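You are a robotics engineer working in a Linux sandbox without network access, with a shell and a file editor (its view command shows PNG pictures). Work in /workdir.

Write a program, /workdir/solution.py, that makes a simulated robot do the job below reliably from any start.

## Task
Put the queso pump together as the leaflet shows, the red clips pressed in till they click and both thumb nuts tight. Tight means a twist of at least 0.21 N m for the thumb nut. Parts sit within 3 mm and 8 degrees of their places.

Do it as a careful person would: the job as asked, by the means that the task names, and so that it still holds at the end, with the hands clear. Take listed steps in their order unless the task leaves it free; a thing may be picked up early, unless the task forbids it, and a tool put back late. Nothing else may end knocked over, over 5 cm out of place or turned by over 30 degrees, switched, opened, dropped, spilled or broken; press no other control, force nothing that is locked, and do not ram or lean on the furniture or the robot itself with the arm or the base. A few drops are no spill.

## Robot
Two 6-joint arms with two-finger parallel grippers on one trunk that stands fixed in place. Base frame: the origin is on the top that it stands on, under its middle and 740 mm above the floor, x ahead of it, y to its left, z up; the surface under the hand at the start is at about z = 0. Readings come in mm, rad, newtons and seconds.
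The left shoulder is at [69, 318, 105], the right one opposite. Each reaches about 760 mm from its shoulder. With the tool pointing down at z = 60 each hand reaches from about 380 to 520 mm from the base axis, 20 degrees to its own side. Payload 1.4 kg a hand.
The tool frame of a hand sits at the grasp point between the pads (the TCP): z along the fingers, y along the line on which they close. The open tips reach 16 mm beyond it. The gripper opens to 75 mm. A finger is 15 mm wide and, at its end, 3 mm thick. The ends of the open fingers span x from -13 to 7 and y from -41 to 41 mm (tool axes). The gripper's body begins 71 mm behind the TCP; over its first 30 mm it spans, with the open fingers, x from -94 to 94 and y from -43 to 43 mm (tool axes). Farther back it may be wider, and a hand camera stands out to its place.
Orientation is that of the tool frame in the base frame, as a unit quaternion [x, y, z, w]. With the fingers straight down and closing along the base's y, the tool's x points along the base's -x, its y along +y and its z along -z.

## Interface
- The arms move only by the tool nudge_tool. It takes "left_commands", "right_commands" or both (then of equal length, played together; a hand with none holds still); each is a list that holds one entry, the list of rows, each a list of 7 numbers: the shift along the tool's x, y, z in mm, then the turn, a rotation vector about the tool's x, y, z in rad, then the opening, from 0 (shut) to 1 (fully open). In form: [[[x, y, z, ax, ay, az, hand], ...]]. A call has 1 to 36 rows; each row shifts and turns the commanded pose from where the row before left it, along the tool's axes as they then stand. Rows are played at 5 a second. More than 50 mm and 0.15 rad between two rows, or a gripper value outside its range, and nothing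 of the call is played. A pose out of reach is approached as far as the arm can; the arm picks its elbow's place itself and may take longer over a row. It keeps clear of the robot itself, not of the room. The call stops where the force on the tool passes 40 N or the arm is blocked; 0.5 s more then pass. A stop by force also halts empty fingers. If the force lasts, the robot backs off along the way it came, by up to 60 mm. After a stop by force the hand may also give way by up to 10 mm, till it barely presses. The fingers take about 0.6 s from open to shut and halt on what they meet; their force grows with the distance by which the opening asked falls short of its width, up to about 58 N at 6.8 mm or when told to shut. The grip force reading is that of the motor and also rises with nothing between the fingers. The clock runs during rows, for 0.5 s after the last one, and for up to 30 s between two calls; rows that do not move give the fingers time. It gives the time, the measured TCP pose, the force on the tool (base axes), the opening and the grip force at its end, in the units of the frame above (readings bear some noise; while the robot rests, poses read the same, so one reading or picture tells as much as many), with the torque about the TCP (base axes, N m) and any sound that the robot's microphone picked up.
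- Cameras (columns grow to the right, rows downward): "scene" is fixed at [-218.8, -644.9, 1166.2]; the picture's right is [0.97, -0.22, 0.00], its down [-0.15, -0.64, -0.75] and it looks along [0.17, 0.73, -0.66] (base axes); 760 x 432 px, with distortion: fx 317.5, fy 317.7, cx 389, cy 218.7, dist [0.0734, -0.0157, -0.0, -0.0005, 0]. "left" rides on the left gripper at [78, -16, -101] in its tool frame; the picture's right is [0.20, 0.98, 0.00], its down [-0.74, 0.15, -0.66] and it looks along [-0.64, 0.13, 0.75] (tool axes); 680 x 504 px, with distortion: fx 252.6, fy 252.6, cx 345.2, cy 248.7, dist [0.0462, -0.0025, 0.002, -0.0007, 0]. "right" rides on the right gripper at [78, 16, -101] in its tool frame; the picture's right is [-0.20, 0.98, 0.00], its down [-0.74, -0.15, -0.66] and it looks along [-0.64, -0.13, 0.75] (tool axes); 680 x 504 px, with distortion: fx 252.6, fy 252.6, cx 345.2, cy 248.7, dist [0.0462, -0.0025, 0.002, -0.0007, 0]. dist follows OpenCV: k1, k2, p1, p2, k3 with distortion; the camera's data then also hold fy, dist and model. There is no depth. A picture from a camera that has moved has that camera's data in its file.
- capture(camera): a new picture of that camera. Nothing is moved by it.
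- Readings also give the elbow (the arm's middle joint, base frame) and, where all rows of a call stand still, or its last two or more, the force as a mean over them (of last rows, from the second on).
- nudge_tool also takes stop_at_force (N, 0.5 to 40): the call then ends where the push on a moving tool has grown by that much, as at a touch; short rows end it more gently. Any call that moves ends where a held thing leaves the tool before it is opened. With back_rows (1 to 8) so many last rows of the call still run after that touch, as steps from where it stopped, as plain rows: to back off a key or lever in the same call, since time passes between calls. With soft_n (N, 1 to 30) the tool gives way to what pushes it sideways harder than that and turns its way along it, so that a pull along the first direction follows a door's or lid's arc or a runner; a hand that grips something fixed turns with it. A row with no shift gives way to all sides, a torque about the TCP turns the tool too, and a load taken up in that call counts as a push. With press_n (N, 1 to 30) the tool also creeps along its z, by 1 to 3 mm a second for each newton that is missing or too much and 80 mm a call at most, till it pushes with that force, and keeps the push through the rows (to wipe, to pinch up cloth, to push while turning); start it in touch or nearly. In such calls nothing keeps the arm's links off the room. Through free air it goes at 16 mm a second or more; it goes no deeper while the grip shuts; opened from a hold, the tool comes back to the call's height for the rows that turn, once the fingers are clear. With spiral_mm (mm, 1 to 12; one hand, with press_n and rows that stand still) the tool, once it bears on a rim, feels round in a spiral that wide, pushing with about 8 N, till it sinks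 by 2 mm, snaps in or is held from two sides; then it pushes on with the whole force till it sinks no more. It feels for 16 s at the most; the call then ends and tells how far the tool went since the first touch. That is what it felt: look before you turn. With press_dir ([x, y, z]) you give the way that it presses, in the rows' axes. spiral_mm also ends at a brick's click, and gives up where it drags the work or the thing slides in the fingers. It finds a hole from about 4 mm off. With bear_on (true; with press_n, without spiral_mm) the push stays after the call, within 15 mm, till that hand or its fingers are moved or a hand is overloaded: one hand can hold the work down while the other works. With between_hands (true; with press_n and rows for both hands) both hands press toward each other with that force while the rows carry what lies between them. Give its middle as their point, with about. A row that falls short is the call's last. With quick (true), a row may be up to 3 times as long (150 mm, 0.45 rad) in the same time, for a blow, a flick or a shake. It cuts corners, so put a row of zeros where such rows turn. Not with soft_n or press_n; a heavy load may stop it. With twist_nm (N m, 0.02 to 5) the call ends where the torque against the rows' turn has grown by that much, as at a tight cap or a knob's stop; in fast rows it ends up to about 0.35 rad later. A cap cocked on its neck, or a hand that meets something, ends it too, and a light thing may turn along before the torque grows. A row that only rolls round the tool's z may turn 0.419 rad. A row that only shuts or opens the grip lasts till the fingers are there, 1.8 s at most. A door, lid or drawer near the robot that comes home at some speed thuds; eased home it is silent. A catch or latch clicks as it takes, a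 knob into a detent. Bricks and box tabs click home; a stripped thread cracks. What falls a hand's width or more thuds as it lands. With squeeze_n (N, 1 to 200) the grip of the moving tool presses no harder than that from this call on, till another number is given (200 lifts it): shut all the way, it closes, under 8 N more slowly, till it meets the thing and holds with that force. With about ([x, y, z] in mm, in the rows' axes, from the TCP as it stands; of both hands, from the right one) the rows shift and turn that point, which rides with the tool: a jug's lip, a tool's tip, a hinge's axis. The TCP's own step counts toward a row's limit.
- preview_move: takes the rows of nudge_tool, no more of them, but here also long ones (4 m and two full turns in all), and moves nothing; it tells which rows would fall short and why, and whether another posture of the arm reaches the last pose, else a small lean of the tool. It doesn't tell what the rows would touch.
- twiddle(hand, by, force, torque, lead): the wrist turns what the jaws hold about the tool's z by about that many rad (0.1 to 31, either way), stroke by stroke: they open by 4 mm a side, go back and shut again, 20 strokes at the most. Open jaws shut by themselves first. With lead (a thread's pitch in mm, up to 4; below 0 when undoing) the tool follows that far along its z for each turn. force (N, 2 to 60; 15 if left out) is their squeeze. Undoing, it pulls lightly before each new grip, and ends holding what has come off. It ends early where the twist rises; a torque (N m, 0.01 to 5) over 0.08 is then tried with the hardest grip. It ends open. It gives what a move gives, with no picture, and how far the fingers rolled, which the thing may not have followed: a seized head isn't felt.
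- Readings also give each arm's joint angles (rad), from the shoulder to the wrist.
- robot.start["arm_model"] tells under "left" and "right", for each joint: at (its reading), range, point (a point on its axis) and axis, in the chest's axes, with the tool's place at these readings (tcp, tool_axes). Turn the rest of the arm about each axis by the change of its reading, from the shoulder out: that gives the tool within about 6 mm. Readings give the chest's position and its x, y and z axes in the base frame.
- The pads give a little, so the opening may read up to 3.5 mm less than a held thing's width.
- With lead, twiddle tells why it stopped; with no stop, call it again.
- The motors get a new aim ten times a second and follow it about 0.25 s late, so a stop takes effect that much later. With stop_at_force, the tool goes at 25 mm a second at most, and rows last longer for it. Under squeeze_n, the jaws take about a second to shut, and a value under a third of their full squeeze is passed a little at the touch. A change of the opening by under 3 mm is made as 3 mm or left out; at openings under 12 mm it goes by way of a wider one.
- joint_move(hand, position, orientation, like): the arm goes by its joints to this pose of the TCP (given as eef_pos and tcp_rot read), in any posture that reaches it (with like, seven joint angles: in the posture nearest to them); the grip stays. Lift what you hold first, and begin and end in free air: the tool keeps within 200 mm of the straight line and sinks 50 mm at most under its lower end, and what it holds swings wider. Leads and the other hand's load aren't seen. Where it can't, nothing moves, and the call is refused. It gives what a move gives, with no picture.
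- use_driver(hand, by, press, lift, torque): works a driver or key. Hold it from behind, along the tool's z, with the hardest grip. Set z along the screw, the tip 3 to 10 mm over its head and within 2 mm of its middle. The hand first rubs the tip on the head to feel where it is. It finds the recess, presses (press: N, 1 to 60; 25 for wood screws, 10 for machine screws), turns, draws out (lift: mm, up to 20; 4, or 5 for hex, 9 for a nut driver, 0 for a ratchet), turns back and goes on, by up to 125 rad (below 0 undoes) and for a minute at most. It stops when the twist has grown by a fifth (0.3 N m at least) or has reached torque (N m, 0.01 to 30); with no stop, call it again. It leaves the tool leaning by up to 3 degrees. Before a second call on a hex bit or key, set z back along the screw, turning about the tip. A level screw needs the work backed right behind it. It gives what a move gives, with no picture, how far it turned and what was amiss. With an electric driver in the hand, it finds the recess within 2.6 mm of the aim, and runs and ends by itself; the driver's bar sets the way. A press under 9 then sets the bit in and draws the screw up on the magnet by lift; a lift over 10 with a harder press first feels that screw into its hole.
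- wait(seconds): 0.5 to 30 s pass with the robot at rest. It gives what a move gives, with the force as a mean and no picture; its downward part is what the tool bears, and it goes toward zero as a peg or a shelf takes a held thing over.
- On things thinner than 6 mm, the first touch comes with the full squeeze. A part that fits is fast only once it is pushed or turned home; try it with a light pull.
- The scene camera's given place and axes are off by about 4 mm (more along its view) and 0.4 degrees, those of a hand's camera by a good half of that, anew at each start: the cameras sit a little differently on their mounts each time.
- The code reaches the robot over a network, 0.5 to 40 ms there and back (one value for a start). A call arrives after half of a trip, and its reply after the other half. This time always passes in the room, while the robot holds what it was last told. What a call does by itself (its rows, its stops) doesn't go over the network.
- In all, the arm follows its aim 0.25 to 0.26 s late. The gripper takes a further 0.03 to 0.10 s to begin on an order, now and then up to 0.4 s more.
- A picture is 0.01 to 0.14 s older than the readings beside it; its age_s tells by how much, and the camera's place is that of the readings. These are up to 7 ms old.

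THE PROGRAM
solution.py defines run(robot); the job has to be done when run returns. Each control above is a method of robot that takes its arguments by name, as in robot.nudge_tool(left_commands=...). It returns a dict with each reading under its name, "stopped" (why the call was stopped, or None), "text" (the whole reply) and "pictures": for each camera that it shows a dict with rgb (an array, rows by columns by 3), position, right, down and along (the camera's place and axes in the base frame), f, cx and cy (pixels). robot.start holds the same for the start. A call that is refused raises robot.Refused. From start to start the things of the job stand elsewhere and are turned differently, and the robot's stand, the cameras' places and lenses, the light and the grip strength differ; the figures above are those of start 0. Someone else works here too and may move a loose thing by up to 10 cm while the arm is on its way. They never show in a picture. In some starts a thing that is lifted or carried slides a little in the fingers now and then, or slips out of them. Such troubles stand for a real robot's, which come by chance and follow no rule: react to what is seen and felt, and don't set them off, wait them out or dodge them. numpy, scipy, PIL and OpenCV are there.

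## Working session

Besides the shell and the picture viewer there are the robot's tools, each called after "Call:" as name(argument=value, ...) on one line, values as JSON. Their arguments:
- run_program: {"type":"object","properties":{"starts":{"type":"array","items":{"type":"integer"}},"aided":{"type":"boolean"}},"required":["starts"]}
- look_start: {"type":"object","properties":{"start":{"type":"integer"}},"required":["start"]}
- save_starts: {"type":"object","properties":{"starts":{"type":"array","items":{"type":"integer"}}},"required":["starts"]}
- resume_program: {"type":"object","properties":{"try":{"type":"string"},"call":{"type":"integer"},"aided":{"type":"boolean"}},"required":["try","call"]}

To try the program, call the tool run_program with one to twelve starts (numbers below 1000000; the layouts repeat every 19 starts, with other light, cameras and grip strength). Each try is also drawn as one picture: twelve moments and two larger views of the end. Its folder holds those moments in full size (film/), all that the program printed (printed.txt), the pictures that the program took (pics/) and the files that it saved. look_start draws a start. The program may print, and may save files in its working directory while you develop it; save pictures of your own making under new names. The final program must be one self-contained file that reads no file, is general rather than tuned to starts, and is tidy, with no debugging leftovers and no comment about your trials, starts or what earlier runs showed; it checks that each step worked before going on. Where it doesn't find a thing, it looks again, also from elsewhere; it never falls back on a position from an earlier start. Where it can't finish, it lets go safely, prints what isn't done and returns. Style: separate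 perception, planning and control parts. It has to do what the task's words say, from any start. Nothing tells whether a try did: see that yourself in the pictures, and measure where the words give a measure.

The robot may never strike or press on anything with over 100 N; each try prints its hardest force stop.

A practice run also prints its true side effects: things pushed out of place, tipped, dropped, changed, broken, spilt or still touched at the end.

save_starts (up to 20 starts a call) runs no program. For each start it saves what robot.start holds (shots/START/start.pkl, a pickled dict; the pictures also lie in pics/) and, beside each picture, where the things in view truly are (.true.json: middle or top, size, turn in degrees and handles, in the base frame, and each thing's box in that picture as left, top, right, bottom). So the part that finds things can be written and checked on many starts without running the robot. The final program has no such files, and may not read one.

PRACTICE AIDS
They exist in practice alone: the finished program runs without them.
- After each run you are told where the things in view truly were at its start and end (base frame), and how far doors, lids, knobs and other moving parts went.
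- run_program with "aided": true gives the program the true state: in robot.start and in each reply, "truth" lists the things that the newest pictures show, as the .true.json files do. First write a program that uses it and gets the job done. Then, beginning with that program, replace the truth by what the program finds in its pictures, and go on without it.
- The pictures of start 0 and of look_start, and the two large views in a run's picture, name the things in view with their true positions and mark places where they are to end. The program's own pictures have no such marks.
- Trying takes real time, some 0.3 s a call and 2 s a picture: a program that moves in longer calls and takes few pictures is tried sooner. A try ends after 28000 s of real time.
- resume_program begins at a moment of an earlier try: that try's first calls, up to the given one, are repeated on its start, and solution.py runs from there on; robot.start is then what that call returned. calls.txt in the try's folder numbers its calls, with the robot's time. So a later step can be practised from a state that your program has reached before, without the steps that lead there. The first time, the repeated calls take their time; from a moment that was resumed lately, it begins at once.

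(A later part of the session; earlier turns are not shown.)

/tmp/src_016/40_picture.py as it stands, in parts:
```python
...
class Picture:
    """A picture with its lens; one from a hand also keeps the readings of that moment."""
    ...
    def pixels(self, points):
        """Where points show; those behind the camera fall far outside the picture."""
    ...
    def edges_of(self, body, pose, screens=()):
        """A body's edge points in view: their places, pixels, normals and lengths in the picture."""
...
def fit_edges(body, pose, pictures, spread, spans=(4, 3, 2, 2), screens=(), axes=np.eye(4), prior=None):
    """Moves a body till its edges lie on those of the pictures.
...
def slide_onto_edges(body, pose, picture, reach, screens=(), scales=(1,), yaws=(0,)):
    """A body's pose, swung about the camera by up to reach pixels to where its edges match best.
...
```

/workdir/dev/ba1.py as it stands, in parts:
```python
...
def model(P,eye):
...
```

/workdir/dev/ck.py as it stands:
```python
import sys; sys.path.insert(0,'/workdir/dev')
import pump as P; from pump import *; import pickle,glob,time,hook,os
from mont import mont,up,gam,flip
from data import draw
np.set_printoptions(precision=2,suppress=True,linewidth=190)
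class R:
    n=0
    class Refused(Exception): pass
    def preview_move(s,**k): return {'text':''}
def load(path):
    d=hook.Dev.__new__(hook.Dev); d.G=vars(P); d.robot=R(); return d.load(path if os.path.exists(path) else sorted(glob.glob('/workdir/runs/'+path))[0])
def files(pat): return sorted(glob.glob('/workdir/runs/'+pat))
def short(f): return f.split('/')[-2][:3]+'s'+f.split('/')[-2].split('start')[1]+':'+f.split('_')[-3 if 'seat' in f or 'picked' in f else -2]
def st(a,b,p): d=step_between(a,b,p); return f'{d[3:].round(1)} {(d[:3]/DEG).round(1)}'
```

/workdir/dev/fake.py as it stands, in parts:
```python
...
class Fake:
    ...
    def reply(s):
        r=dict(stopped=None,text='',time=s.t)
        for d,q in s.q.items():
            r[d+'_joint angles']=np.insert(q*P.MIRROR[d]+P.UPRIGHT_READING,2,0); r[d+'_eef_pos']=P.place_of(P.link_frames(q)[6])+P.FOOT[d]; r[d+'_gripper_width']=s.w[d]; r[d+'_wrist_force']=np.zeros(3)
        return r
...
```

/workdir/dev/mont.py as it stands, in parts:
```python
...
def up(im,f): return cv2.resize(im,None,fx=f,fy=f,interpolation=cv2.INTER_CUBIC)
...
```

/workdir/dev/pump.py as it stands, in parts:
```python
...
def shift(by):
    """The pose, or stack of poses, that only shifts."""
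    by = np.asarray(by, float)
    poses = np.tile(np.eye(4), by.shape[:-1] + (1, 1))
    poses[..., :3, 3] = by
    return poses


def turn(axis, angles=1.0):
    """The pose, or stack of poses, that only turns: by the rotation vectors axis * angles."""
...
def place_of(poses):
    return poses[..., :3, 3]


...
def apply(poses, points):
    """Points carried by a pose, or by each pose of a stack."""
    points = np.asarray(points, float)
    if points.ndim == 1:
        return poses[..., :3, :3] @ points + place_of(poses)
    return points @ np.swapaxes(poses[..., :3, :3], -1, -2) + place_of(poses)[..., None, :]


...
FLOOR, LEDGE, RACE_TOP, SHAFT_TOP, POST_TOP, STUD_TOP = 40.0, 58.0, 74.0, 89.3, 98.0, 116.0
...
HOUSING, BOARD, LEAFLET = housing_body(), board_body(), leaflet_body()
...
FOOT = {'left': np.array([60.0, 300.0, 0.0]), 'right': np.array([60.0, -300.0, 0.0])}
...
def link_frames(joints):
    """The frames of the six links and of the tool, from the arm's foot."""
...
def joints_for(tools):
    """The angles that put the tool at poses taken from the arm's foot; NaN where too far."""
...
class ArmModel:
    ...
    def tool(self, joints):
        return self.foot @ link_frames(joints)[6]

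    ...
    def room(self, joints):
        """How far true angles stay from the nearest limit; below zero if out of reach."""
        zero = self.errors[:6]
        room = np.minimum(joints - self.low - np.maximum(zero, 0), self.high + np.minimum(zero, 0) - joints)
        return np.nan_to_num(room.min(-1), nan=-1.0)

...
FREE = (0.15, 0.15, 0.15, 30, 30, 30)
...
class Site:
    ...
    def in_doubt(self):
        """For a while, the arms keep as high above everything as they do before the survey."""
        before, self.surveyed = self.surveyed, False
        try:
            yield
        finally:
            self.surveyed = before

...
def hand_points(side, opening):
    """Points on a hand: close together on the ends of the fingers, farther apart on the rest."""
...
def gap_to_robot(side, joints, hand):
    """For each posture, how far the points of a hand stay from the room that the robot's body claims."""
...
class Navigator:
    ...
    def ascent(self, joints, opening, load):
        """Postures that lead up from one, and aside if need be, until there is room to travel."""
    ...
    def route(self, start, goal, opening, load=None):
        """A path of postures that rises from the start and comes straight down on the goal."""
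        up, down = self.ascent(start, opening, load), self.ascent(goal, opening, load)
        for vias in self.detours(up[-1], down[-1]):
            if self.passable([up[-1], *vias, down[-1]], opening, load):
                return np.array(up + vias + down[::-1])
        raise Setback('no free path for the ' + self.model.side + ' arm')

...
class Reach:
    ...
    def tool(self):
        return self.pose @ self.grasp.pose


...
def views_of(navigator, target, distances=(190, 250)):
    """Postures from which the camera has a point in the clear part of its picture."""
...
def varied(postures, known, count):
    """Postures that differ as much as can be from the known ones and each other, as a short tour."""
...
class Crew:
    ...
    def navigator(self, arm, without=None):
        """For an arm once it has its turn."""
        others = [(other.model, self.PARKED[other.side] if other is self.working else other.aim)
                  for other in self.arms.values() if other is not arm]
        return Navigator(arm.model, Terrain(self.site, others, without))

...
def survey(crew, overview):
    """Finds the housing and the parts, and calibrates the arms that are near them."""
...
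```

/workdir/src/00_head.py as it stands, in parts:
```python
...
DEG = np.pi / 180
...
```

Call:
run_program(starts=[86,143,162,181,87,144,163,182,89,78])

```text
start 86: the program ran to its end; ended at 128 s after 54 calls; force stops 0; side effects: none; picture: runs/023_start86/film.png
truly, at the start (base frame, mm): pump housing middle [316.0, 356.0, 70.0], turned -87.0 degrees; black rotor middle [183.0, 670.0, 29.0], turned -173.0 degrees; white roller middle [160.0, 51.0, 10.0], turned -147.0 degrees; white roller middle [271.0, 36.0, 22.0], turned -69.0 degrees; blue retainer middle [304.0, 570.0, 22.0], turned -87.0 degrees; pump tube middle [402.0, 582.0, 19.0], turned 3.0 degrees; clear cover middle [411.0, 145.0, 35.0], turned -87.0 degrees; red tube clip middle [142.0, 295.0, 13.0], turned 135.0 degrees; thumb nut middle [240.0, 227.0, 21.0], turned 163.0 degrees; thumb nut middle [257.0, 98.0, 21.0], turned 126.0 degrees; brown prep board middle [427.0, 361.0, 6.0], turned -87.0 degrees; queso pump leaflet middle [594.0, 368.0, 145.0], turned -87.0 degrees; loose red shirt middle [272.0, -147.0, 44.0], its own corners (two of the hem, then the upper outer ends) [[177.0, -157.0, 5.0], [282.0, -128.0, 2.0], [192.0, -277.0, 12.0], [202.0, -88.0, 1.0]], the middle of its top edge [383.0, -180.0, 5.0], 12% lying open
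truly, at the end (base frame, mm): pump housing middle [316.0, 356.0, 70.0], turned -87.0 degrees; bronze bush middle [251.0, 680.0, 17.0], turned -109.0 degrees; black rotor middle [183.0, 670.0, 29.0], turned -173.0 degrees; white roller middle [318.0, 663.0, 22.0], turned -33.0 degrees; white roller middle [180.0, 485.0, 22.0], turned 146.0 degrees; white roller middle [160.0, 51.0, 10.0], turned -147.0 degrees; white roller middle [271.0, 36.0, 22.0], turned -69.0 degrees; blue retainer middle [304.0, 570.0, 22.0], turned -87.0 degrees; pump tube middle [402.0, 582.0, 19.0], turned 3.0 degrees; clear cover middle [411.0, 145.0, 35.0], turned -87.0 degrees; red tube clip middle [142.0, 295.0, 13.0], turned 135.0 degrees; thumb nut middle [240.0, 227.0, 21.0], turned 163.0 degrees; thumb nut middle [257.0, 98.0, 21.0], turned 126.0 degrees
sim 128s real 191s cpu 38s calls 54; [53] no free path for the right arm | [53] no free path for the right arm | [53] no free path for the right arm | [53] no free path for the right arm | [53] no free path for the right arm |     r=fn(*a,**k)   File "solution.py", line 2507, in calibrate_far     raise Setback(f'the housing is not in view of the {arm.side} arm') <run_path>.Setback: the housing is not in view of the right arm

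start 143: the program ran to its end; ended at 130 s after 54 calls; force stops 0; side effects: none; picture: runs/023_start143/film.png
truly, at the start (base frame, mm): pump housing middle [316.0, 356.0, 70.0], turned -87.0 degrees; bronze bush middle [251.0, 680.0, 17.0], turned -109.0 degrees; black rotor middle [183.0, 670.0, 29.0], turned -173.0 degrees; white roller middle [160.0, 51.0, 10.0], turned -147.0 degrees; white roller middle [271.0, 36.0, 22.0], turned -69.0 degrees; pump tube middle [402.0, 582.0, 19.0], turned 3.0 degrees; clear cover middle [411.0, 145.0, 35.0], turned -87.0 degrees; thumb nut middle [240.0, 227.0, 21.0], turned 163.0 degrees; thumb nut middle [257.0, 98.0, 21.0], turned 126.0 degrees; brown prep board middle [427.0, 361.0, 6.0], turned -87.0 degrees; queso pump leaflet middle [594.0, 368.0, 145.0], turned -87.0 degrees; loose red shirt middle [272.0, -147.0, 44.0], its own corners (two of the hem, then the upper outer ends) [[177.0, -157.0, 5.0], [282.0, -128.0, 2.0], [192.0, -277.0, 12.0], [202.0, -88.0, 1.0]], the middle of its top edge [383.0, -180.0, 5.0], 12% lying open
truly, at the end (base frame, mm): pump housing middle [316.0, 356.0, 70.0], turned -87.0 degrees; bronze bush middle [251.0, 680.0, 17.0], turned -109.0 degrees; black rotor middle [183.0, 670.0, 29.0], turned -173.0 degrees; white roller middle [318.0, 663.0, 22.0], turned -33.0 degrees; white roller middle [180.0, 485.0, 22.0], turned 146.0 degrees; white roller middle [160.0, 51.0, 10.0], turned -147.0 degrees; white roller middle [271.0, 36.0, 22.0], turned -69.0 degrees; blue retainer middle [304.0, 570.0, 22.0], turned -87.0 degrees; pump tube middle [402.0, 582.0, 19.0], turned 3.0 degrees; clear cover middle [411.0, 145.0, 35.0], turned -87.0 degrees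; red tube clip middle [142.0, 295.0, 13.0], turned 135.0 degrees; thumb nut middle [240.0, 227.0, 21.0], turned 163.0 degrees; thumb nut middle [257.0, 98.0, 21.0], turned 126.0 degrees
sim 130s real 200s cpu 37s calls 54; [53] no free path for the right arm | [53] no free path for the right arm | [53] no free path for the right arm | [53] no free path for the right arm | [53] no free path for the right arm |     r=fn(*a,**k)   File "solution.py", line 2507, in calibrate_far     raise Setback(f'the housing is not in view of the {arm.side} arm') <run_path>.Setback: the housing is not in view of the right arm

start 162: the program ran to its end; ended at 361 s after 145 calls; force stops 0; side effects: none; picture: runs/023_start162/film.png
truly, at the start (base frame, mm): pump housing middle [316.0, 356.0, 70.0], turned -87.0 degrees; bronze bush middle [251.0, 680.0, 17.0], turned -109.0 degrees; black rotor middle [183.0, 670.0, 29.0], turned -173.0 degrees; white roller middle [318.0, 663.0, 22.0], turned -33.0 degrees; white roller middle [180.0, 485.0, 22.0], turned 146.0 degrees; white roller middle [160.0, 51.0, 10.0], turned -147.0 degrees; white roller middle [271.0, 36.0, 22.0], turned -69.0 degrees; blue retainer middle [304.0, 570.0, 22.0], turned -87.0 degrees; pump tube middle [402.0, 582.0, 19.0], turned 3.0 degrees; clear cover middle [411.0, 145.0, 35.0], turned -87.0 degrees; red tube clip middle [266.0, 477.0, 18.0], turned 156.0 degrees; thumb nut middle [240.0, 227.0, 21.0], turned 163.0 degrees; thumb nut middle [257.0, 98.0, 21.0], turned 126.0 degrees; brown prep board middle [427.0, 361.0, 6.0], turned -87.0 degrees; queso pump leaflet middle [594.0, 368.0, 145.0], turned -87.0 degrees; loose red shirt middle [272.0, -147.0, 44.0],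 its own corners (two of the hem, then the upper outer ends) [[177.0, -157.0, 5.0], [282.0, -128.0, 2.0], [192.0, -277.0, 12.0], [202.0, -88.0, 1.0]], the middle of its top edge [383.0, -180.0, 5.0], 12% lying open
truly, at the end (base frame, mm): pump housing middle [316.0, 356.0, 70.0], turned -87.0 degrees; bronze bush middle [251.0, 680.0, 17.0], turned -109.0 degrees; black rotor middle [183.0, 670.0, 29.0], turned -173.0 degrees; white roller middle [318.0, 663.0, 22.0], turned -33.0 degrees; white roller middle [180.0, 485.0, 22.0], turned 146.0 degrees; white roller middle [160.0, 51.0, 10.0], turned -147.0 degrees; white roller middle [271.0, 36.0, 22.0], turned -69.0 degrees; blue retainer middle [304.0, 570.0, 22.0], turned -87.0 degrees; pump tube middle [402.0, 582.0, 19.0], turned 3.0 degrees; clear cover middle [411.0, 145.0, 35.0], turned -87.0 degrees; red tube clip middle [305.0, 128.0, 18.0], turned -30.0 degrees; red tube clip middle [266.0, 477.0, 18.0], turned 156.0 degrees; thumb nut middle [240.0, 227.0, 21.0], turned 163.0 degrees; thumb nut middle [257.0, 98.0, 21.0], turned 126.0 degrees
sim 361s real 463s cpu 80s calls 145; [72] clip: the left arm was stopped: fell short | push clip [141. 292.  12.] by [ -6. 140.   0.] c4.5 lean 20 z[16. 16. 16.] | push clip [136. 301.   5.] by [-2. 50.  0.] c10.6 lean 30 z[6. 6. 6.] | [112] clip: the left arm was stopped: fell short | push clip [130. 351.   5.] by [-15.  48.   0.] c7.9 lean 20 z[5. 5. 5.] | [138] HELD clip

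start 181: the program ran to its end; ended at 133 s after 56 calls; force stops 0; side effects: none; picture: runs/023_start181/film.png
truly, at the start (base frame, mm): pump housing middle [316.0, 356.0, 70.0], turned -87.0 degrees; bronze bush middle [251.0, 680.0, 17.0], turned -109.0 degrees; black rotor middle [183.0, 670.0, 29.0], turned -173.0 degrees; white roller middle [318.0, 663.0, 22.0], turned -33.0 degrees; white roller middle [180.0, 485.0, 22.0], turned 146.0 degrees; white roller middle [160.0, 51.0, 10.0], turned -147.0 degrees; blue retainer middle [304.0, 570.0, 22.0], turned -87.0 degrees; pump tube middle [402.0, 582.0, 19.0], turned 3.0 degrees; clear cover middle [411.0, 145.0, 35.0], turned -87.0 degrees; red tube clip middle [266.0, 477.0, 18.0], turned 156.0 degrees; thumb nut middle [240.0, 227.0, 21.0], turned 163.0 degrees; thumb nut middle [257.0, 98.0, 21.0], turned 126.0 degrees; brown prep board middle [427.0, 361.0, 6.0], turned -87.0 degrees; queso pump leaflet middle [594.0, 368.0, 145.0], turned -87.0 degrees; loose red shirt middle [272.0, -147.0, 44.0], its own corners (two of the hem, then the upper outer ends) [[177.0, -157.0, 5.0], [282.0, -128.0, 2.0], [192.0, -277.0, 12.0], [202.0, -88.0, 1.0]], the middle of its top edge [383.0, -180.0, 5.0], 12% lying open
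truly, at the end (base frame, mm): pump housing middle [316.0, 356.0, 70.0], turned -87.0 degrees; bronze bush middle [251.0, 680.0, 17.0], turned -109.0 degrees; black rotor middle [183.0, 670.0, 29.0], turned -173.0 degrees; white roller middle [318.0, 663.0, 22.0], turned -33.0 degrees; white roller middle [180.0, 485.0, 22.0], turned 146.0 degrees; white roller middle [160.0, 51.0, 10.0], turned -147.0 degrees; blue retainer middle [304.0, 570.0, 22.0], turned -87.0 degrees; pump tube middle [402.0, 582.0, 19.0], turned 3.0 degrees; clear cover middle [411.0, 145.0, 35.0], turned -87.0 degrees; red tube clip middle [142.0, 295.0, 13.0], turned 135.0 degrees; red tube clip middle [266.0, 477.0, 18.0], turned 156.0 degrees; thumb nut middle [240.0, 227.0, 21.0], turned 163.0 degrees; thumb nut middle [257.0, 98.0, 21.0], turned 126.0 degrees
sim 133s real 217s cpu 40s calls 56; [55] no free path for the right arm | [55] no free path for the right arm | [55] no free path for the right arm | [55] no free path for the right arm | [55] no free path for the right arm |     r=fn(*a,**k)   File "solution.py", line 2507, in calibrate_far     raise Setback(f'the housing is not in view of the {arm.side} arm') <run_path>.Setback: the housing is not in view of the right arm

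start 87: the program ran to its end; ended at 226 s after 103 calls; force stops 0; side effects: none; picture: runs/023_start87/film.png
truly, at the start (base frame, mm): pump housing middle [325.0, 350.0, 70.0], turned -90.0 degrees; bronze bush middle [233.0, 473.0, 17.0], turned 44.0 degrees; black rotor middle [311.0, 500.0, 29.0], turned -90.0 degrees; white roller middle [260.0, 673.0, 22.0], turned -122.0 degrees; white roller middle [217.0, 678.0, 22.0], turned -35.0 degrees; white roller middle [319.0, 35.0, 22.0], turned -98.0 degrees; blue retainer middle [161.0, 570.0, 21.0], turned -165.0 degrees; pump tube middle [421.0, 572.0, 19.0], turned 0.0 degrees; clear cover middle [411.0, 135.0, 35.0], turned -90.0 degrees; red tube clip middle [237.0, 235.0, 18.0], turned 38.0 degrees; red tube clip middle [226.0, 135.0, 29.0], turned -90.0 degrees; thumb nut middle [128.0, 239.0, 9.0], turned 131.0 degrees; brown prep board middle [436.0, 350.0, 6.0], turned -90.0 degrees; queso pump leaflet middle [603.0, 350.0, 145.0], turned -90.0 degrees; loose red shirt middle [272.0, -147.0, 44.0], its own corners (two of the hem, then the upper outer ends) [[177.0, -157.0, 5.0], [282.0, -128.0, 2.0], [192.0, -277.0, 12.0], [202.0, -88.0, 1.0]], the middle of its top edge [383.0, -180.0, 5.0], 12% lying open
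truly, at the end (base frame, mm): pump housing middle [325.0, 350.0, 70.0], turned -90.0 degrees; bronze bush middle [233.0, 473.0, 17.0], turned 44.0 degrees; white roller middle [260.0, 673.0, 22.0], turned -122.0 degrees; white roller middle [217.0, 678.0, 22.0], turned -35.0 degrees; white roller middle [148.0, 60.0, 10.0], turned -7.0 degrees; white roller middle [319.0, 35.0, 22.0], turned -98.0 degrees; blue retainer middle [161.0, 570.0, 21.0], turned -165.0 degrees; pump tube middle [421.0, 572.0, 19.0], turned 0.0 degrees; clear cover middle [411.0, 135.0, 35.0], turned -90.0 degrees; red tube clip middle [237.0, 235.0, 18.0], turned 38.0 degrees; red tube clip middle [226.0, 135.0, 29.0], turned -90.0 degrees; thumb nut middle [128.0, 239.0, 9.0], turned 131.0 degrees; thumb nut middle [304.0, 107.0, 21.0], turned -117.0 degrees
sim 226s real 311s cpu 57s calls 103; [72] nut: no grasp reaches it, and it cannot be pushed | [76] nut: no grasp reaches it, and it cannot be pushed | [82] nut: no grasp reaches it, and it cannot be pushed | [86] nut: no grasp reaches it, and it cannot be pushed | [92] nut: no grasp reaches it, and it cannot be pushed | [96] nut: no grasp reaches it, and it cannot be pushed | [102] nut: no grasp reaches it, and it cannot be pushed | [102] the nut could not be put in

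start 144: the program ran to its end; ended at 233 s after 105 calls; force stops 0; side effects: none; picture: runs/023_start144/film.png
truly, at the start (base frame, mm): pump housing middle [325.0, 350.0, 70.0], turned -90.0 degrees; black rotor middle [311.0, 500.0, 29.0], turned -90.0 degrees; white roller middle [260.0, 673.0, 22.0], turned -122.0 degrees; white roller middle [217.0, 678.0, 22.0], turned -35.0 degrees; white roller middle [148.0, 60.0, 10.0], turned -7.0 degrees; white roller middle [319.0, 35.0, 22.0], turned -98.0 degrees; blue retainer middle [161.0, 570.0, 21.0], turned -165.0 degrees; pump tube middle [421.0, 572.0, 19.0], turned 0.0 degrees; clear cover middle [411.0, 135.0, 35.0], turned -90.0 degrees; red tube clip middle [237.0, 235.0, 18.0], turned 38.0 degrees; red tube clip middle [226.0, 135.0, 29.0], turned -90.0 degrees; thumb nut middle [128.0, 239.0, 9.0], turned 131.0 degrees; thumb nut middle [304.0, 107.0, 21.0], turned -117.0 degrees; brown prep board middle [436.0, 350.0, 6.0], turned -90.0 degrees; queso pump leaflet middle [603.0, 350.0, 145.0], turned -90.0 degrees; loose red shirt middle [272.0, -147.0, 44.0], its own corners (two of the hem, then the upper outer ends) [[177.0, -157.0, 5.0], [282.0, -128.0, 2.0], [192.0, -277.0, 12.0], [202.0, -88.0, 1.0]], the middle of its top edge [383.0, -180.0, 5.0], 12% lying open
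truly, at the end (base frame, mm): pump housing middle [325.0, 350.0, 70.0], turned -90.0 degrees; bronze bush middle [233.0, 473.0, 17.0], turned 44.0 degrees; white roller middle [260.0, 673.0, 22.0], turned -122.0 degrees; white roller middle [217.0, 678.0, 22.0], turned -36.0 degrees; white roller middle [148.0, 60.0, 10.0], turned -7.0 degrees; white roller middle [319.0, 35.0, 22.0], turned -98.0 degrees; blue retainer middle [161.0, 570.0, 21.0], turned -165.0 degrees; pump tube middle [421.0, 572.0, 19.0], turned 0.0 degrees; clear cover middle [411.0, 135.0, 35.0], turned -90.0 degrees; red tube clip middle [237.0, 235.0, 18.0], turned 38.0 degrees; red tube clip middle [226.0, 135.0, 29.0], turned -90.0 degrees; thumb nut middle [220.0, 68.0, 21.0], turned -162.0 degrees; thumb nut middle [304.0, 107.0, 21.0], turned -117.0 degrees
sim 233s real 312s cpu 36s calls 105; push nut [115. 236.   8.] by [ -0. -80.   0.] c2.5 lean 40 z[7. 7. 7.] | [99] HELD nut

start 163: the program ran to its end; ended at 213 s after 106 calls; force stops 0; side effects: none; picture: runs/023_start163/film.png
truly, at the start (base frame, mm): pump housing middle [325.0, 350.0, 70.0], turned -90.0 degrees; black rotor middle [311.0, 500.0, 29.0], turned -90.0 degrees; white roller middle [217.0, 678.0, 22.0], turned -35.0 degrees; white roller middle [148.0, 60.0, 10.0], turned -7.0 degrees; white roller middle [319.0, 35.0, 22.0], turned -98.0 degrees; blue retainer middle [161.0, 570.0, 21.0], turned -165.0 degrees; pump tube middle [421.0, 572.0, 19.0], turned 0.0 degrees; clear cover middle [411.0, 135.0, 35.0], turned -90.0 degrees; red tube clip middle [237.0, 235.0, 18.0], turned 38.0 degrees; red tube clip middle [226.0, 135.0, 29.0], turned -90.0 degrees; thumb nut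 middle [128.0, 239.0, 9.0], turned 131.0 degrees; thumb nut middle [304.0, 107.0, 21.0], turned -117.0 degrees; brown prep board middle [436.0, 350.0, 6.0], turned -90.0 degrees; queso pump leaflet middle [603.0, 350.0, 145.0], turned -90.0 degrees; loose red shirt middle [272.0, -147.0, 44.0], its own corners (two of the hem, then the upper outer ends) [[177.0, -157.0, 5.0], [282.0, -128.0, 2.0], [192.0, -277.0, 12.0], [202.0, -88.0, 1.0]], the middle of its top edge [383.0, -180.0, 5.0], 12% lying open; folded crew shirt middle [346.0, -278.0, -289.0], turned -89.0 degrees
truly, at the end (base frame, mm): pump housing middle [325.0, 350.0, 70.0], turned -90.0 degrees; black rotor middle [311.0, 500.0, 29.0], turned -90.0 degrees; white roller middle [217.0, 678.0, 22.0], turned -35.0 degrees; white roller middle [148.0, 60.0, 10.0], turned -7.0 degrees; white roller middle [319.0, 35.0, 22.0], turned -98.0 degrees; blue retainer middle [161.0, 570.0, 21.0], turned -165.0 degrees; pump tube middle [421.0, 572.0, 19.0], turned 0.0 degrees; clear cover middle [411.0, 135.0, 35.0], turned -90.0 degrees; red tube clip middle [237.0, 235.0, 18.0], turned 38.0 degrees; red tube clip middle [226.0, 135.0, 29.0], turned -90.0 degrees; thumb nut middle [298.0, 169.0, 21.0], turned 138.0 degrees; thumb nut middle [304.0, 107.0, 21.0], turned -117.0 degrees
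sim 213s real 296s cpu 38s calls 106; [74] nut: no grasp reaches it, and it cannot be pushed | [78] nut: it is not where it was | [100] HELD nut

start 182: the program ran to its end; ended at 231 s after 104 calls; force stops 0; side effects: none; picture: runs/023_start182/film.png
truly, at the start (base frame, mm): pump housing middle [325.0, 350.0, 70.0], turned -90.0 degrees; bronze bush middle [233.0, 473.0, 17.0], turned 44.0 degrees; black rotor middle [311.0, 500.0, 29.0], turned -90.0 degrees; white roller middle [260.0, 673.0, 22.0], turned -122.0 degrees; white roller middle [217.0, 678.0, 22.0], turned -35.0 degrees; white roller middle [148.0, 60.0, 10.0], turned -7.0 degrees; white roller middle [319.0, 35.0, 22.0], turned -98.0 degrees; blue retainer middle [161.0, 570.0, 21.0], turned -165.0 degrees; pump tube middle [421.0, 572.0, 19.0], turned 0.0 degrees; clear cover middle [411.0, 135.0, 35.0], turned -90.0 degrees; red tube clip middle [237.0, 235.0, 18.0], turned 38.0 degrees; red tube clip middle [226.0, 135.0, 29.0], turned -90.0 degrees; thumb nut middle [128.0, 239.0, 9.0], turned 131.0 degrees; thumb nut middle [304.0, 107.0, 21.0], turned -117.0 degrees; brown prep board middle [436.0, 350.0, 6.0], turned -90.0 degrees; queso pump leaflet middle [603.0, 350.0, 145.0], turned -90.0 degrees
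truly, at the end (base frame, mm): pump housing middle [325.0, 350.0, 70.0], turned -90.0 degrees; bronze bush middle [233.0, 473.0, 17.0], turned 44.0 degrees; black rotor middle [311.0, 500.0, 29.0], turned -90.0 degrees; white roller middle [148.0, 60.0, 10.0], turned -7.0 degrees; white roller middle [319.0, 35.0, 22.0], turned -98.0 degrees; pump tube middle [421.0, 572.0, 19.0], turned 0.0 degrees; clear cover middle [411.0, 135.0, 35.0], turned -90.0 degrees; red tube clip middle [237.0, 235.0, 18.0], turned 38.0 degrees; red tube clip middle [226.0, 135.0, 29.0], turned -90.0 degrees; thumb nut middle [296.0, 170.0, 21.0], turned 17.0 degrees; thumb nut middle [304.0, 107.0, 21.0], turned -117.0 degrees
sim 231s real 307s cpu 38s calls 104; [58] no free path for the right arm | push nut [115. 236.   9.] by [ -0. -80.   0.] c2.5 lean 40 z[7. 7. 7.] | [98] HELD nut

start 89: the program ran to its end; ended at 179 s after 79 calls; force stops 0; side effects: none; picture: runs/023_start89/film.png
truly, at the start (base frame, mm): pump housing middle [325.0, 350.0, 70.0], turned -90.0 degrees; bronze bush middle [279.0, 666.0, 17.0], turned -89.0 degrees; black rotor middle [311.0, 500.0, 29.0], turned -90.0 degrees; white roller middle [422.0, 479.0, 22.0], turned -162.0 degrees; white roller middle [183.0, 539.0, 22.0], turned -100.0 degrees; white roller middle [129.0, 101.0, 10.0], turned -11.0 degrees; white roller middle [357.0, -3.0, 9.0], turned -2.0 degrees; blue retainer middle [181.0, 486.0, 22.0], turned -162.0 degrees; pump tube middle [423.0, 603.0, 19.0], turned -3.0 degrees; clear cover middle [411.0, 135.0, 35.0], turned -90.0 degrees; red tube clip middle [467.0, 271.0, 18.0], turned -2.0 degrees; thumb nut middle [446.0, 344.0, 21.0], turned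 89.0 degrees; loose red shirt middle [272.0, -147.0, 44.0], its own corners (two of the hem, then the upper outer ends) [[177.0, -157.0, 5.0], [282.0, -128.0, 2.0], [192.0, -277.0, 12.0], [202.0, -88.0, 1.0]], the middle of its top edge [383.0, -180.0, 5.0], 12% lying open; brown prep board middle [436.0, 350.0, 6.0], turned -90.0 degrees
truly, at the end (base frame, mm): pump housing middle [325.0, 350.0, 70.0], turned -90.0 degrees; white roller middle [422.0, 479.0, 22.0], turned -162.0 degrees; white roller middle [129.0, 101.0, 10.0], turned -11.0 degrees; white roller middle [357.0, -3.0, 9.0], turned -2.0 degrees; pump tube middle [423.0, 603.0, 19.0], turned -3.0 degrees; clear cover middle [411.0, 135.0, 35.0], turned -90.0 degrees; red tube clip middle [285.0, 119.0, 18.0], turned -60.0 degrees; red tube clip middle [467.0, 271.0, 18.0], turned -2.0 degrees; thumb nut middle [223.0, 184.0, 21.0], turned 3.0 degrees; thumb nut middle [446.0, 344.0, 21.0], turned 89.0 degrees; loose red shirt middle [272.0, -147.0, 44.0], its own corners (two of the hem, then the upper outer ends) [[177.0, -157.0, 5.0], [282.0, -128.0, 2.0], [192.0, -277.0, 12.0], [202.0, -88.0, 1.0]], the middle of its top edge [383.0, -180.0, 5.0], 12% lying open
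sim 179s real 280s cpu 46s calls 79; [45] clip: the left arm was stopped: fell short | push clip [146. 350.  14.] by [-29. 106.   0.] c2.7 lean 10 z[16. 16.  4.] | [72] HELD clip

start 78: the program ran to its end; ended at 159 s after 76 calls; force stops 0; side effects: none; picture: runs/023_start78/film.png
truly, at the start (base frame, mm): pump housing middle [300.0, 279.0, 70.0], turned 79.0 degrees; bronze bush middle [195.0, 684.0, 14.0], turned -166.0 degrees; black rotor middle [295.0, 534.0, 29.0], turned -91.0 degrees; white roller middle [281.0, 617.0, 22.0], turned 34.0 degrees; white roller middle [184.0, 582.0, 22.0], turned -72.0 degrees; white roller middle [214.0, 44.0, 22.0], turned 2.0 degrees; white roller middle [307.0, 133.0, 22.0], turned -94.0 degrees; blue retainer middle [398.0, 687.0, 20.0], turned 52.0 degrees; pump tube middle [421.0, 552.0, 19.0], turned -6.0 degrees; clear cover middle [398.0, 69.0, 35.0], turned -95.0 degrees; red tube clip middle [174.0, 180.0, 18.0], turned -137.0 degrees; red tube clip middle [428.0, 298.0, 18.0], turned -89.0 degrees; thumb nut middle [140.0, 228.0, 9.0], turned -102.0 degrees; brown prep board middle [436.0, 350.0, 6.0], turned -90.0 degrees; queso pump leaflet middle [603.0, 350.0, 145.0], turned -90.0 degrees; loose red shirt middle [272.0, -147.0, 44.0], its own corners (two of the hem, then the upper outer ends) [[177.0, -157.0, 5.0], [282.0, -128.0, 2.0], [192.0, -277.0, 12.0], [202.0, -88.0, 1.0]], the middle of its top edge [383.0, -180.0, 5.0], 12% lying open
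truly, at the end (base frame, mm): pump housing middle [300.0, 279.0, 70.0], turned 79.0 degrees; black rotor middle [295.0, 534.0, 29.0], turned -91.0 degrees; white roller middle [281.0, 617.0, 22.0], turned 34.0 degrees; white roller middle [184.0, 582.0, 22.0], turned -72.0 degrees; white roller middle [214.0, 44.0, 22.0], turned 2.0 degrees; white roller middle [307.0, 133.0, 22.0], turned -94.0 degrees; blue retainer middle [398.0, 687.0, 20.0], turned 52.0 degrees; pump tube middle [421.0, 552.0, 19.0], turned -6.0 degrees; clear cover middle [398.0, 69.0, 35.0], turned -95.0 degrees; red tube clip middle [174.0, 180.0, 18.0], turned -137.0 degrees; thumb nut middle [237.0, 131.0, 21.0], turned -117.0 degrees; thumb nut middle [272.0, -17.0, 9.0], turned -45.0 degrees; loose red shirt middle [272.0, -147.0, 44.0], its own corners (two of the hem, then the upper outer ends) [[177.0, -157.0, 5.0], [282.0, -128.0, 2.0], [192.0, -277.0, 12.0], [202.0, -88.0, 1.0]], the middle of its top edge [383.0, -180.0, 5.0], 12% lying open
sim 159s real 229s cpu 35s calls 76; push nut [132. 228.   9.] by [-21. -77.   0.] c2.1 lean 20 z[5. 5. 5.] | [69] HELD nut
```

```bash
cd /workdir; for s in 86 162 87 163 89; do echo "== $s"; cut -c1-330 runs/023_start$s/log.txt | grep -v -e '^  File' -e '^Trace' -e '^    ' -e '^$' -e 'parts \[' -e 'no free path' -e inspected | head -22; done
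```

```text
== 86
[36 61s]   calib [15, 17]
[36 61s]   calib [15, 16]
[36 61s]   calib [15, 17]
[54 128s] Traceback (most recent call last):
<run_path>.Setback: the housing is not in view of the right arm
== 162
[36 61s]   calib [14, 17]
[36 61s]   calib [14, 17]
[36 61s]   calib [14, 17]
[64 130s]   calib [11, 12]
[64 130s]   calib [11, 12]
[64 130s]   calib [11, 12]
[64 130s] far arm [-0.5  0.1 -0.1  4.4  1.5 -4.  -0.  -0.7 -0. ] [15.5 -4.  -2.3]
[64 130s] choose clip None
[68 145s]  follow_part clip True 0.72/837 0.83/429 [140.6 291.8  11.7] tilt 77 ov1
[68 145s] choose clip None
[69 157s]   reply fell short {}
[69 157s]    TEXT time: 157.3 left_eef_pos: [165.2, 335.5, 94.8] left_tcp_rot: [0.631, 0.767, -0.034, -0.11] left_wrist_force: [0.6, 1.1, 2.2] left_torque: [-0.01, 0.07, -0.03] left_gripper_width: 10.2 left_gripper_force: 0.0 left_joint angles: [0.147, -0.408, 0.0, 2.314, 1.459, 1.625, -1.223] left_elbow: [-24.0, 312.1, 346.9] l
[72 161s] !! clip: the left arm was stopped: fell short
[72 161s] choose clip None
[75 176s]  land miss [ 0.4 -0.7 -0.9]
[79 190s] PUSHED push clip [141. 292.  12.] by [ -6. 140.   0.] c4.5 lean 20 z[16. 16. 16.]
[87 204s] hunt clip [135. 432.  12.] True [135. 301.   6.]
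[87 204s] choose clip None
[91 219s]  follow_part clip True 0.79/910 0.81/481 [135.8 300.9   5.2] tilt 90 ov4
[91 219s] choose clip None
[94 230s]  land miss [-0.1  0.3  0.5]
[97 238s] PUSHED push clip [136. 301.   5.] by [-2. 50.  0.] c10.6 lean 30 z[6. 6. 6.]
== 87
[37 63s]   calib [14, 16]
[37 63s]   calib [14, 16]
[37 63s]   calib [14, 16]
[67 137s]   calib [11, 12]
[67 137s]   calib [11, 12]
[67 137s]   calib [11, 12]
[67 137s] far arm [-0.7  0.   0.2  2.7  1.3 -0.7 -0.1 -1.  -0. ] [-1.7 -4.8 -1. ]
[67 137s] choose nut None
[72 153s]  follow_part nut True 0.84/735 0.84/320 [112.9 236.9   8.7] tilt 0 ov1
[72 153s] choose nut None
[72 153s] !! nut: no grasp reaches it, and it cannot be pushed
[72 153s] choose nut None
[76 162s]  follow_part nut True 0.84/718 0.86/400 [112.9 237.5   8.5] tilt 0 ov4
[76 162s] choose nut None
[76 162s] !! nut: no grasp reaches it, and it cannot be pushed
[77 167s] choose nut None
[82 174s]  follow_part nut True 0.85/714 0.85/315 [113.3 237.3   8.7] tilt 0 ov7
[82 174s] choose nut None
[82 174s] !! nut: no grasp reaches it, and it cannot be pushed
[82 174s] choose nut None
[86 183s]  follow_part nut True 0.85/720 0.84/401 [113.1 237.6   8.6] tilt 0 ov10
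[86 183s] choose nut None
== 163
[39 66s]   calib [14, 17]
[39 66s]   calib [14, 17]
[39 66s]   calib [14, 17]
[69 139s]   calib [11, 12]
[69 139s]   calib [11, 12]
[69 139s]   calib [11, 12]
[69 139s] far arm [-0.6 -0.   0.4  2.6  1.2 -0.6 -0.2 -0.9 -0. ] [-1.1 -5.  -0.6]
[69 139s] choose nut None
[74 156s]  follow_part nut True 0.86/727 0.89/318 [112.7 236.8   8.9] tilt 0 ov1
[74 156s] choose nut None
[74 156s] !! nut: no grasp reaches it, and it cannot be pushed
[74 156s] choose nut None
[78 165s]  follow_part nut False 0.38/724 0.01/408 [112.7 236.8   8.9] tilt 0 ov4
[78 165s] !! nut: it is not where it was
[85 178s] hunt nut [113. 237.   9.] True [103. 149.   9.]
[85 178s] choose nut left cost 0.7 seat 0 w 30/44 at [104. 152.  23.] lean 10
[91 186s]  follow_part nut True 0.88/623 0.92/324 [103.5 149.4   9.4] tilt 0 ov5
[91 186s] choose nut left cost 0.5 seat 0 w 30/44 at [101. 151.  23.] lean 10
[93 188s]  follow_part nut True 0.94/253 0.95/253 [103.4 148.8   8.9] tilt 0 ov8
[93 188s] choose nut left cost 0.5 seat 0 w 30/44 at [101. 151.  23.] lean 10
[97 196s]  land miss [ 0.9 -0.5  1. ]
[99 197s]  first_held 0.91/205 [ 0.6 -0.  -0.1] [-0.1 -0.2 -0. ]deg w 28.5 ov9
== 89
[37 62s]   calib [14, 16]
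[37 62s]   calib [14, 16]
[37 62s]   calib [14, 16]
[37 62s] choose clip None
[41 92s]  follow_part clip True 0.86/833 0.87/410 [146.1 349.8  13.6] tilt 73 ov1
[41 92s] choose clip None
[42 99s]   reply fell short {}
[42 99s]    TEXT time: 98.6 left_eef_pos: [176.9, 326.0, 77.1] left_tcp_rot: [0.779, -0.623, 0.001, 0.071] left_wrist_force: [0.3, 0.9, 0.6] left_torque: [0.0, -0.03, -0.01] left_gripper_width: 5.0 left_gripper_force: 0.0 left_joint angles: [-0.623, -0.429, 0.0, 2.375, 1.333, 1.531, 1.166] left_elbow: [-12.9, 247.1, 345.0] left 
[45 102s] !! clip: the left arm was stopped: fell short
[45 102s] choose clip None
[48 112s]  land miss [-0.4 -0.5  0.4]
[51 123s] PUSHED push clip [146. 350.  14.] by [-29. 106.   0.] c2.7 lean 10 z[16. 16.  4.]
[59 134s] hunt clip [117. 456.  14.] True [119. 440.   6.]
[59 134s] choose clip left cost 10.2 seat 0 w 33/47 at [119. 439.  19.] lean 0
[65 145s]  follow_part clip True 0.82/927 0.86/405 [119.2 441.    5.2] tilt 90 ov4
[65 145s] choose clip left cost 10.2 seat 0 w 33/47 at [120. 440.  18.] lean 0
[67 149s]  follow_part clip True 0.89/393 0.90/392 [119.1 440.3   5.4] tilt 90 ov7
[67 149s] choose clip left cost 9.9 seat 0 w 33/47 at [119. 439.  18.] lean 0
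[69 154s]  land miss [-0.9 -0.3 -0.7]
[71 156s]  first_held 0.79/347 [-0.9  0.2 -2.1] [-0.5 -0.3  1.1]deg w 32.0 ov8
[72 158s] DONE clip
[72 158s] !! HELD clip
```

```bash
cd /workdir/dev; cat > t_x.py <<'E'
from ck import *
for f in files('023_*/ck_*short.pkl'):
    job,rows,(aim,cmd,post,op,w)=load(f); crew=job.crew; arm=crew.working; nav=crew.navigator(arm)
    print(f,len(rows),len(post),op,w,'err',arm.model.errors[:6]/DEG); t=arm.reply['text']; print(t[t.find('out of reach')-150:][:400])
    T=link_frames(cmd)[6]; Ts=[]
    for r in rows: T=T@shift(r[:3])@turn(np.array(r[3:6])); Ts.append(T)
    q=joints_for(np.array(Ts)); ends,rest=hand_points(arm.side,round(op)); hand=np.vstack([ends[::12],rest[::2]])
    g=gap_to_robot(arm.side,q,hand); print('lim',arm.model.low,arm.model.high,'now',arm.motors)
    for a,b,c in zip(q,g,Ts): print('  ',a,f'{b:.1f}',(place_of(c)+FOOT[arm.side]).round())
    break
E
OMP_NUM_THREADS=1 python3 t_x.py
```

```text
/workdir/runs/023_start162/ck_0069_short.pkl 34 32 10 74.9 err [ 0.01 -0.36  0.94 -0.91 -0.17 -3.74]
_width: 10.2
left_gripper_force: 0.0
left_joint angles: [0.147, -0.408, 0.0, 2.314, 1.459, 1.625, -1.223]
left_elbow: [-24.0, 312.1, 346.9]
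left hand out of reach, approached as far as the arm can: row 30 (row 30: the arm would meet the robot's body; short by 10.0 mm and 0.087 rad)
right_eef_pos: [59.5, -595.5, 214.0]
right_tcp_rot: [0.697, 0.697, -0.121, 0.117]
right_wrist_force: [0.3, -0.1, 0.6]
lim [-3.02 -1.54 -1.54 -1.54 -1.54 -2.06] [2.58 2.06 1.48 1.54 1.54 2.06] now [-0.15 -0.41  0.74  1.46  0.05  1.22]
   [-0.47 -0.1   0.57  1.41  0.32 -0.43] 19.3 [190. 273.  95.]
   [-0.47 -0.18  0.56  1.41  0.32 -0.43] 21.4 [194. 271. 105.]
   [-0.47 -0.28  0.55  1.41  0.32 -0.43] 23.4 [196. 270. 120.]
   [-0.47 -0.39  0.54  1.4   0.32 -0.43] 25.8 [198. 269. 135.]
   [-0.47 -0.5   0.52  1.4   0.32 -0.43] 27.8 [196. 270. 150.]
   [-0.47 -0.61  0.51  1.4   0.32 -0.43] 29.8 [193. 271. 166.]
   [-0.47 -0.72  0.5   1.4   0.32 -0.43] 31.8 [188. 274. 181.]
   [-0.47 -0.83  0.49  1.4   0.32 -0.43] 33.8 [182. 277. 196.]
   [-0.47 -0.94  0.47  1.4   0.31 -0.38] 32.0 [172. 283. 209.]
   [-0.44 -0.99  0.48  1.41  0.27 -0.23] 21.5 [164. 290. 212.]
   [-0.41 -1.03  0.5   1.42  0.25 -0.08] 13.7 [157. 299. 207.]
   [-0.39 -1.07  0.5   1.42  0.23  0.06] 10.4 [153. 306. 208.]
   [-0.36 -1.11  0.51  1.43  0.21  0.21] 13.4 [150. 313. 209.]
   [ 2.81 -0.78  0.55  2.58 -0.19 -2.79] -13.7 [147. 318. 211.]
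   [ 2.84 -0.76  0.56  2.56 -0.16 -2.65] -14.4 [145. 323. 211.]
   [ 2.86 -0.75  0.59  2.54 -0.14 -2.51] -15.7 [143. 328. 208.]
   [ 2.89 -0.74  0.62  2.51 -0.12 -2.37] -17.3 [142. 331. 206.]
   [ 2.92 -0.73  0.64  2.48 -0.1  -2.23] -18.9 [141. 334. 203.]
   [ 2.94 -0.72  0.67  2.45 -0.08 -2.09] -20.5 [141. 336. 201.]
   [ 2.97 -0.71  0.69  2.43 -0.06 -1.97] -22.1 [141. 337. 198.]
   [ 2.98 -0.77  0.7   2.42 -0.05 -1.93] -22.4 [146. 337. 191.]
   [-0.16 -1.19  0.66  1.45  0.05  1.21] 50.9 [155. 336. 180.]
   [-0.16 -1.08  0.67  1.45  0.05  1.21] 48.0 [161. 335. 169.]
   [-0.16 -0.97  0.68  1.45  0.05  1.21] 45.0 [167. 334. 156.]
   [-0.16 -0.86  0.7   1.45  0.05  1.21] 42.0 [170. 333. 144.]
   [-0.16 -0.75  0.71  1.45  0.05  1.21] 39.1 [172. 333. 131.]
   [-0.16 -0.65  0.72  1.45  0.05  1.21] 36.1 [172. 333. 119.]
   [-0.16 -0.54  0.73  1.46  0.05  1.21] 31.9 [169. 333. 108.]
   [-0.16 -0.43  0.74  1.46  0.05  1.21] 28.8 [165. 334.  96.]
   [-0.16 -0.32  0.76  1.45  0.05  1.21] 27.4 [163. 334.  85.]
   [-0.17 -0.26  0.79  1.39  0.05  1.19] 28.3 [165. 332.  71.]
   [-0.19 -0.26  0.84  1.36  0.05  1.18] 19.9 [156. 332.  60.]
   [-0.19 -0.26  0.84  1.36  0.05  1.18] 19.9 [156. 332.  60.]
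   [-0.19 -0.26  0.84  1.36  0.05  1.18] 19.9 [156. 332.  60.]
```

```bash
cd /workdir; tail -12 runs/023_start86/calls.txt; grep -c 'no free' runs/023_start86/log.txt; grep -n 'no free' runs/023_start86/log.txt | cut -c1-40 | tr '\n' ' '; cd dev; cat > t_x.py <<'E'
from ck import *
job=load('023_start162/ck_*survey.pkl'); crew=job.crew; site=crew.site; arm=crew.arms['right']; arm.model.errors=arm.model.USUAL.copy(); crew.working=None
print([(o.min(0).round(),o.max(0).round(),h) for o,h in site.heaps])
with site.in_doubt():
    nav=crew.navigator(arm)
    views=np.vstack([views_of(nav,t,(300,350,400,450)) for t in (apply(site.housing,RACE_TOP*Z),np.array([140,292,12.]))])
    V=varied(views,[arm.aim],12)
    for a in V: print(a,place_of(arm.model.tool(a)).round(),len(nav.ascent(a,75,None)))
    for a,b in zip([arm.aim]+V,V):
        try: print(len(nav.route(a,b,75)),end=' ')
        except Setback: print('X',end=' ')
E
OMP_NUM_THREADS=1 python3 t_x.py; cp ../runs/023_start86/film/11*.png ../v.png
```

```text
43 91.6 s capture
44 97.3 s nudge_tool
45 97.3 s capture
46 99.7 s nudge_tool
47 99.7 s capture
48 103.5 s nudge_tool
49 103.6 s capture
50 105.8 s nudge_tool
51 105.8 s capture
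52 108.0 s nudge_tool
53 108.1 s capture
54 127.8 s nudge_tool
5
4:[53 108s] !! no free path for the righ 5:[53 108s] !! no free path for the righ 6:[53 108s] !! no free path for the righ 7:[53 108s] !! no free path for the righ 8:[53 108s] !! no free path for the righ [(array([ 163., -376.]), array([367., -58.]), 22), (array([ 169., -370.]), array([355., -64.]), 47), (array([ 181., -340.]), array([349., -70.]), 72), (array([ 193., -274.]), array([343., -76.]), 97), (array([ 205., -250.]), array([325., -82.]), 122), (array([ 235., -190.]), array([289., -88.]), 147)]
[ 0.81  0.37 -0.39  0.91  0.27  0.25] [342.  81. 215.] 1
[ 0.97 -0.09  0.14  1.03  0.26  0.44] [187.  -3. 195.] 1
[ 1.29  0.16 -0.15  0.92 -0.38  1.03] [204. 109. 215.] 1
[ 1.1   0.57 -0.98  1.25  0.08  0.47] [249. 155. 278.] 1
[ 1.15  0.45 -0.63  1.37  0.66 -0.43] [145. 107. 232.] 1
[ 1.35  0.52 -0.69  1.22  0.18 -1.14] [173. 174. 216.] 1
[ 1.13  0.36 -0.29  0.94  0.51 -1.19] [216. 150. 186.] 1
[ 0.92  0.74 -0.97  1.37  0.61 -1.41] [319. 148. 205.] 1
[ 1.18  0.03 -0.13  1.29  0.25 -1.89] [197.  42. 230.] 1
[ 0.87  0.34 -0.6   1.44  0.48  1.59] [231.  86. 291.] 1
[ 1.16  0.25 -0.11  0.92  0.35  1.88] [149. 154. 205.] 1
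[ 1.41  0.39 -0.65  1.36  0.01  1.98] [ 89. 166. 264.] 1
2 2 6 2 2 2 2 2 2 2 2 2 
```

View /workdir/v.png

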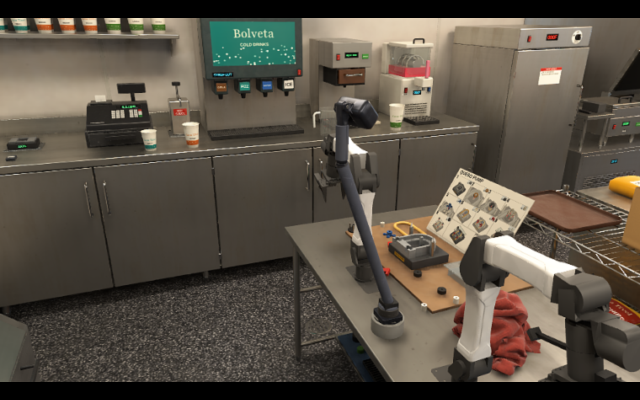

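```bash
cd /workdir/dev; cat > t_x.py <<'E'
from ck import *
import json
job=load('023_start162/ck_*survey.pkl'); site=job.site; ims=[]
for run in ('86','143'):
  for f in sorted(glob.glob(f'/workdir/runs/023_start{run}/pics/0[4-9]*_right.json'))[:6]:
    j=json.load(open(f)); j['rgb']=cv2.imread(f[:-4]+'png')[:,:,::-1].copy(); p=Picture(j)
    im=np.ascontiguousarray(p.rgb[:,:,::-1]); u=p.edges_of(HOUSING,site.housing)[1]
    t0=time.time(); start=slide_onto_edges(HOUSING,site.housing,p,34,(),np.arange(0.88, 1.13, 0.04), np.arange(-8, 9, 4) * DEG); fit=fit_edges(HOUSING,start,[p],FREE,(6,4,3,2,2))
    print(f[-14:],f'{fit.support:.2f} {fit.length:.0f}',(p.pixels(apply(fit.pose,70*Z))-p.pixels(apply(site.housing,70*Z))).round(),f'{time.time()-t0:.1f}s')
    for a,b in u: cv2.circle(im,(int(a),int(b)),0,(0,255,0),-1)
    for a,b in p.edges_of(HOUSING,fit.pose)[1]: cv2.circle(im,(int(a),int(b)),0,(255,0,255),-1)
    c=u.mean(0).astype(int); im=cv2.copyMakeBorder(im,130,130,130,130,0); ims.append(up(im[c[1]:c[1]+260,c[0]:c[0]+260],1.5))
cv2.imwrite('/workdir/v.png',np.vstack([np.hstack(ims[i:i+4]) for i in range(0,12,4)]))
E
OMP_NUM_THREADS=1 python3 t_x.py; sed -n '/^def slide_onto/,/^def /p' ../src/40_picture.py
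```

```text
052_right.json 0.36 1283 [21. 30.] 0.1s
054_right.json 0.48 792 [12. 21.] 0.1s
057_right.json 0.40 1408 [34. 32.] 0.1s
059_right.json 0.45 1124 [27. 26.] 0.1s
062_right.json 0.45 1536 [35. -9.] 0.1s
064_right.json 0.39 1753 [ 38. -12.] 0.1s
052_right.json 0.50 1325 [17. 29.] 0.1s
054_right.json 0.44 792 [10. 20.] 0.1s
057_right.json 0.44 1393 [30. 34.] 0.1s
059_right.json 0.47 1130 [25. 26.] 0.1s
062_right.json 0.47 1526 [32. -8.] 0.1s
064_right.json 0.39 1964 [ 35. -11.] 0.1s
def slide_onto_edges(body, pose, picture, reach, screens=(), scales=(1,), yaws=(0,)):
    """A body's pose, swung about the camera by up to reach pixels to where its edges match best.

    Its distance from the camera is tried at the given scales, and its turn with the given yaws.
    """
    points, pixels, normals, lengths = picture.edges_of(body, pose, screens)
    if len(points) < 10:
        return pose
    middle = points.mean(0)
    changes = [moved(np.eye(4), np.r_[yaw * Z, (scale - 1) * (middle - picture.eye)], middle) for scale in scales for yaw in yaws]
    pixels = picture.pixels(apply(np.array(changes), points))
    search = EdgeSearch(picture, np.vstack(pixels), reach)
    scores = np.array([search.scores(variant, normals, lengths) for variant in pixels])
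    best, row, column = np.unravel_index(scores.argmax(), scores.shape)
    local = apply(picture.from_world, middle)
    offset = np.r_[(np.array([column, row]) - reach) / picture.focus, 0]
    return picture.pose @ turn_between(unit(local), unit(local + offset * local[2])) @ picture.from_world @ changes[best] @ pose


class Grid:
    """Cells on a level plane, onto which pictures are laid out as seen from above."""

    def __init__(self, low, high, cell):
        self.low, self.cell = np.asarray(low, float), cell
        self.places = np.stack(np.meshgrid(*(np.arange(a, b, cell) for a, b in zip(low, high)), indexing='ij'), -1)

    def lay_out(self, picture, height, screens=(), steep=0.4):
        """The colours that a picture shows for the cells at a height, and where it sees them steeply enough."""
        points = np.dstack([self.places, np.broadcast_to(height, self.places.shape[:2])])
        shown = picture.shows(points.reshape(-1, 3), screens).reshape(points.shape[:2])
        toward = picture.eye - points
        return picture.sample(picture.pixels(points)), shown & (toward[..., 2] > steep * norm(toward, axis=2))

    def stamp(self, outlines, radius):
        """A square pattern of cells around the origin, 1 within the convex outlines."""
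        half = int(radius / self.cell)
        pattern = np.zeros((2 * half + 1, 2 * half + 1), 'f4')
        for outline in outlines:
            cells = np.round((outline[:, ::-1] / self.cell + half) * 16).astype('i4')
            cv2.fillConvexPoly(pattern, cv2.convexHull(cells), 1, shift=4)
        return pattern

    def clear(self, values, corners):
        """Sets the values of the cells within a convex outline to zero."""
        cells = np.round((corners - self.low)[:, ::-1] / self.cell).astype('i4')
        cv2.fillConvexPoly(values, cv2.convexHull(cells), 0)

    def best_match(self, values, pattern, yaws):
        """The score and the level pose with which a pattern matches the cells' values best."""
        best = (-np.inf, None)
        for yaw in yaws:
            spin = cv2.getRotationMatrix2D((len(pattern) // 2,) * 2, yaw / DEG, 1)
            scores = cv2.filter2D(values, -1, cv2.warpAffine(pattern, spin, pattern.shape), borderType=cv2.BORDER_CONSTANT)
            if scores.max() > best[0]:
                cell = np.unravel_index(scores.argmax(), scores.shape)
                best = (scores.max(), shift((*self.places[cell], 0)) @ turn(Z, yaw))
        return best
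```

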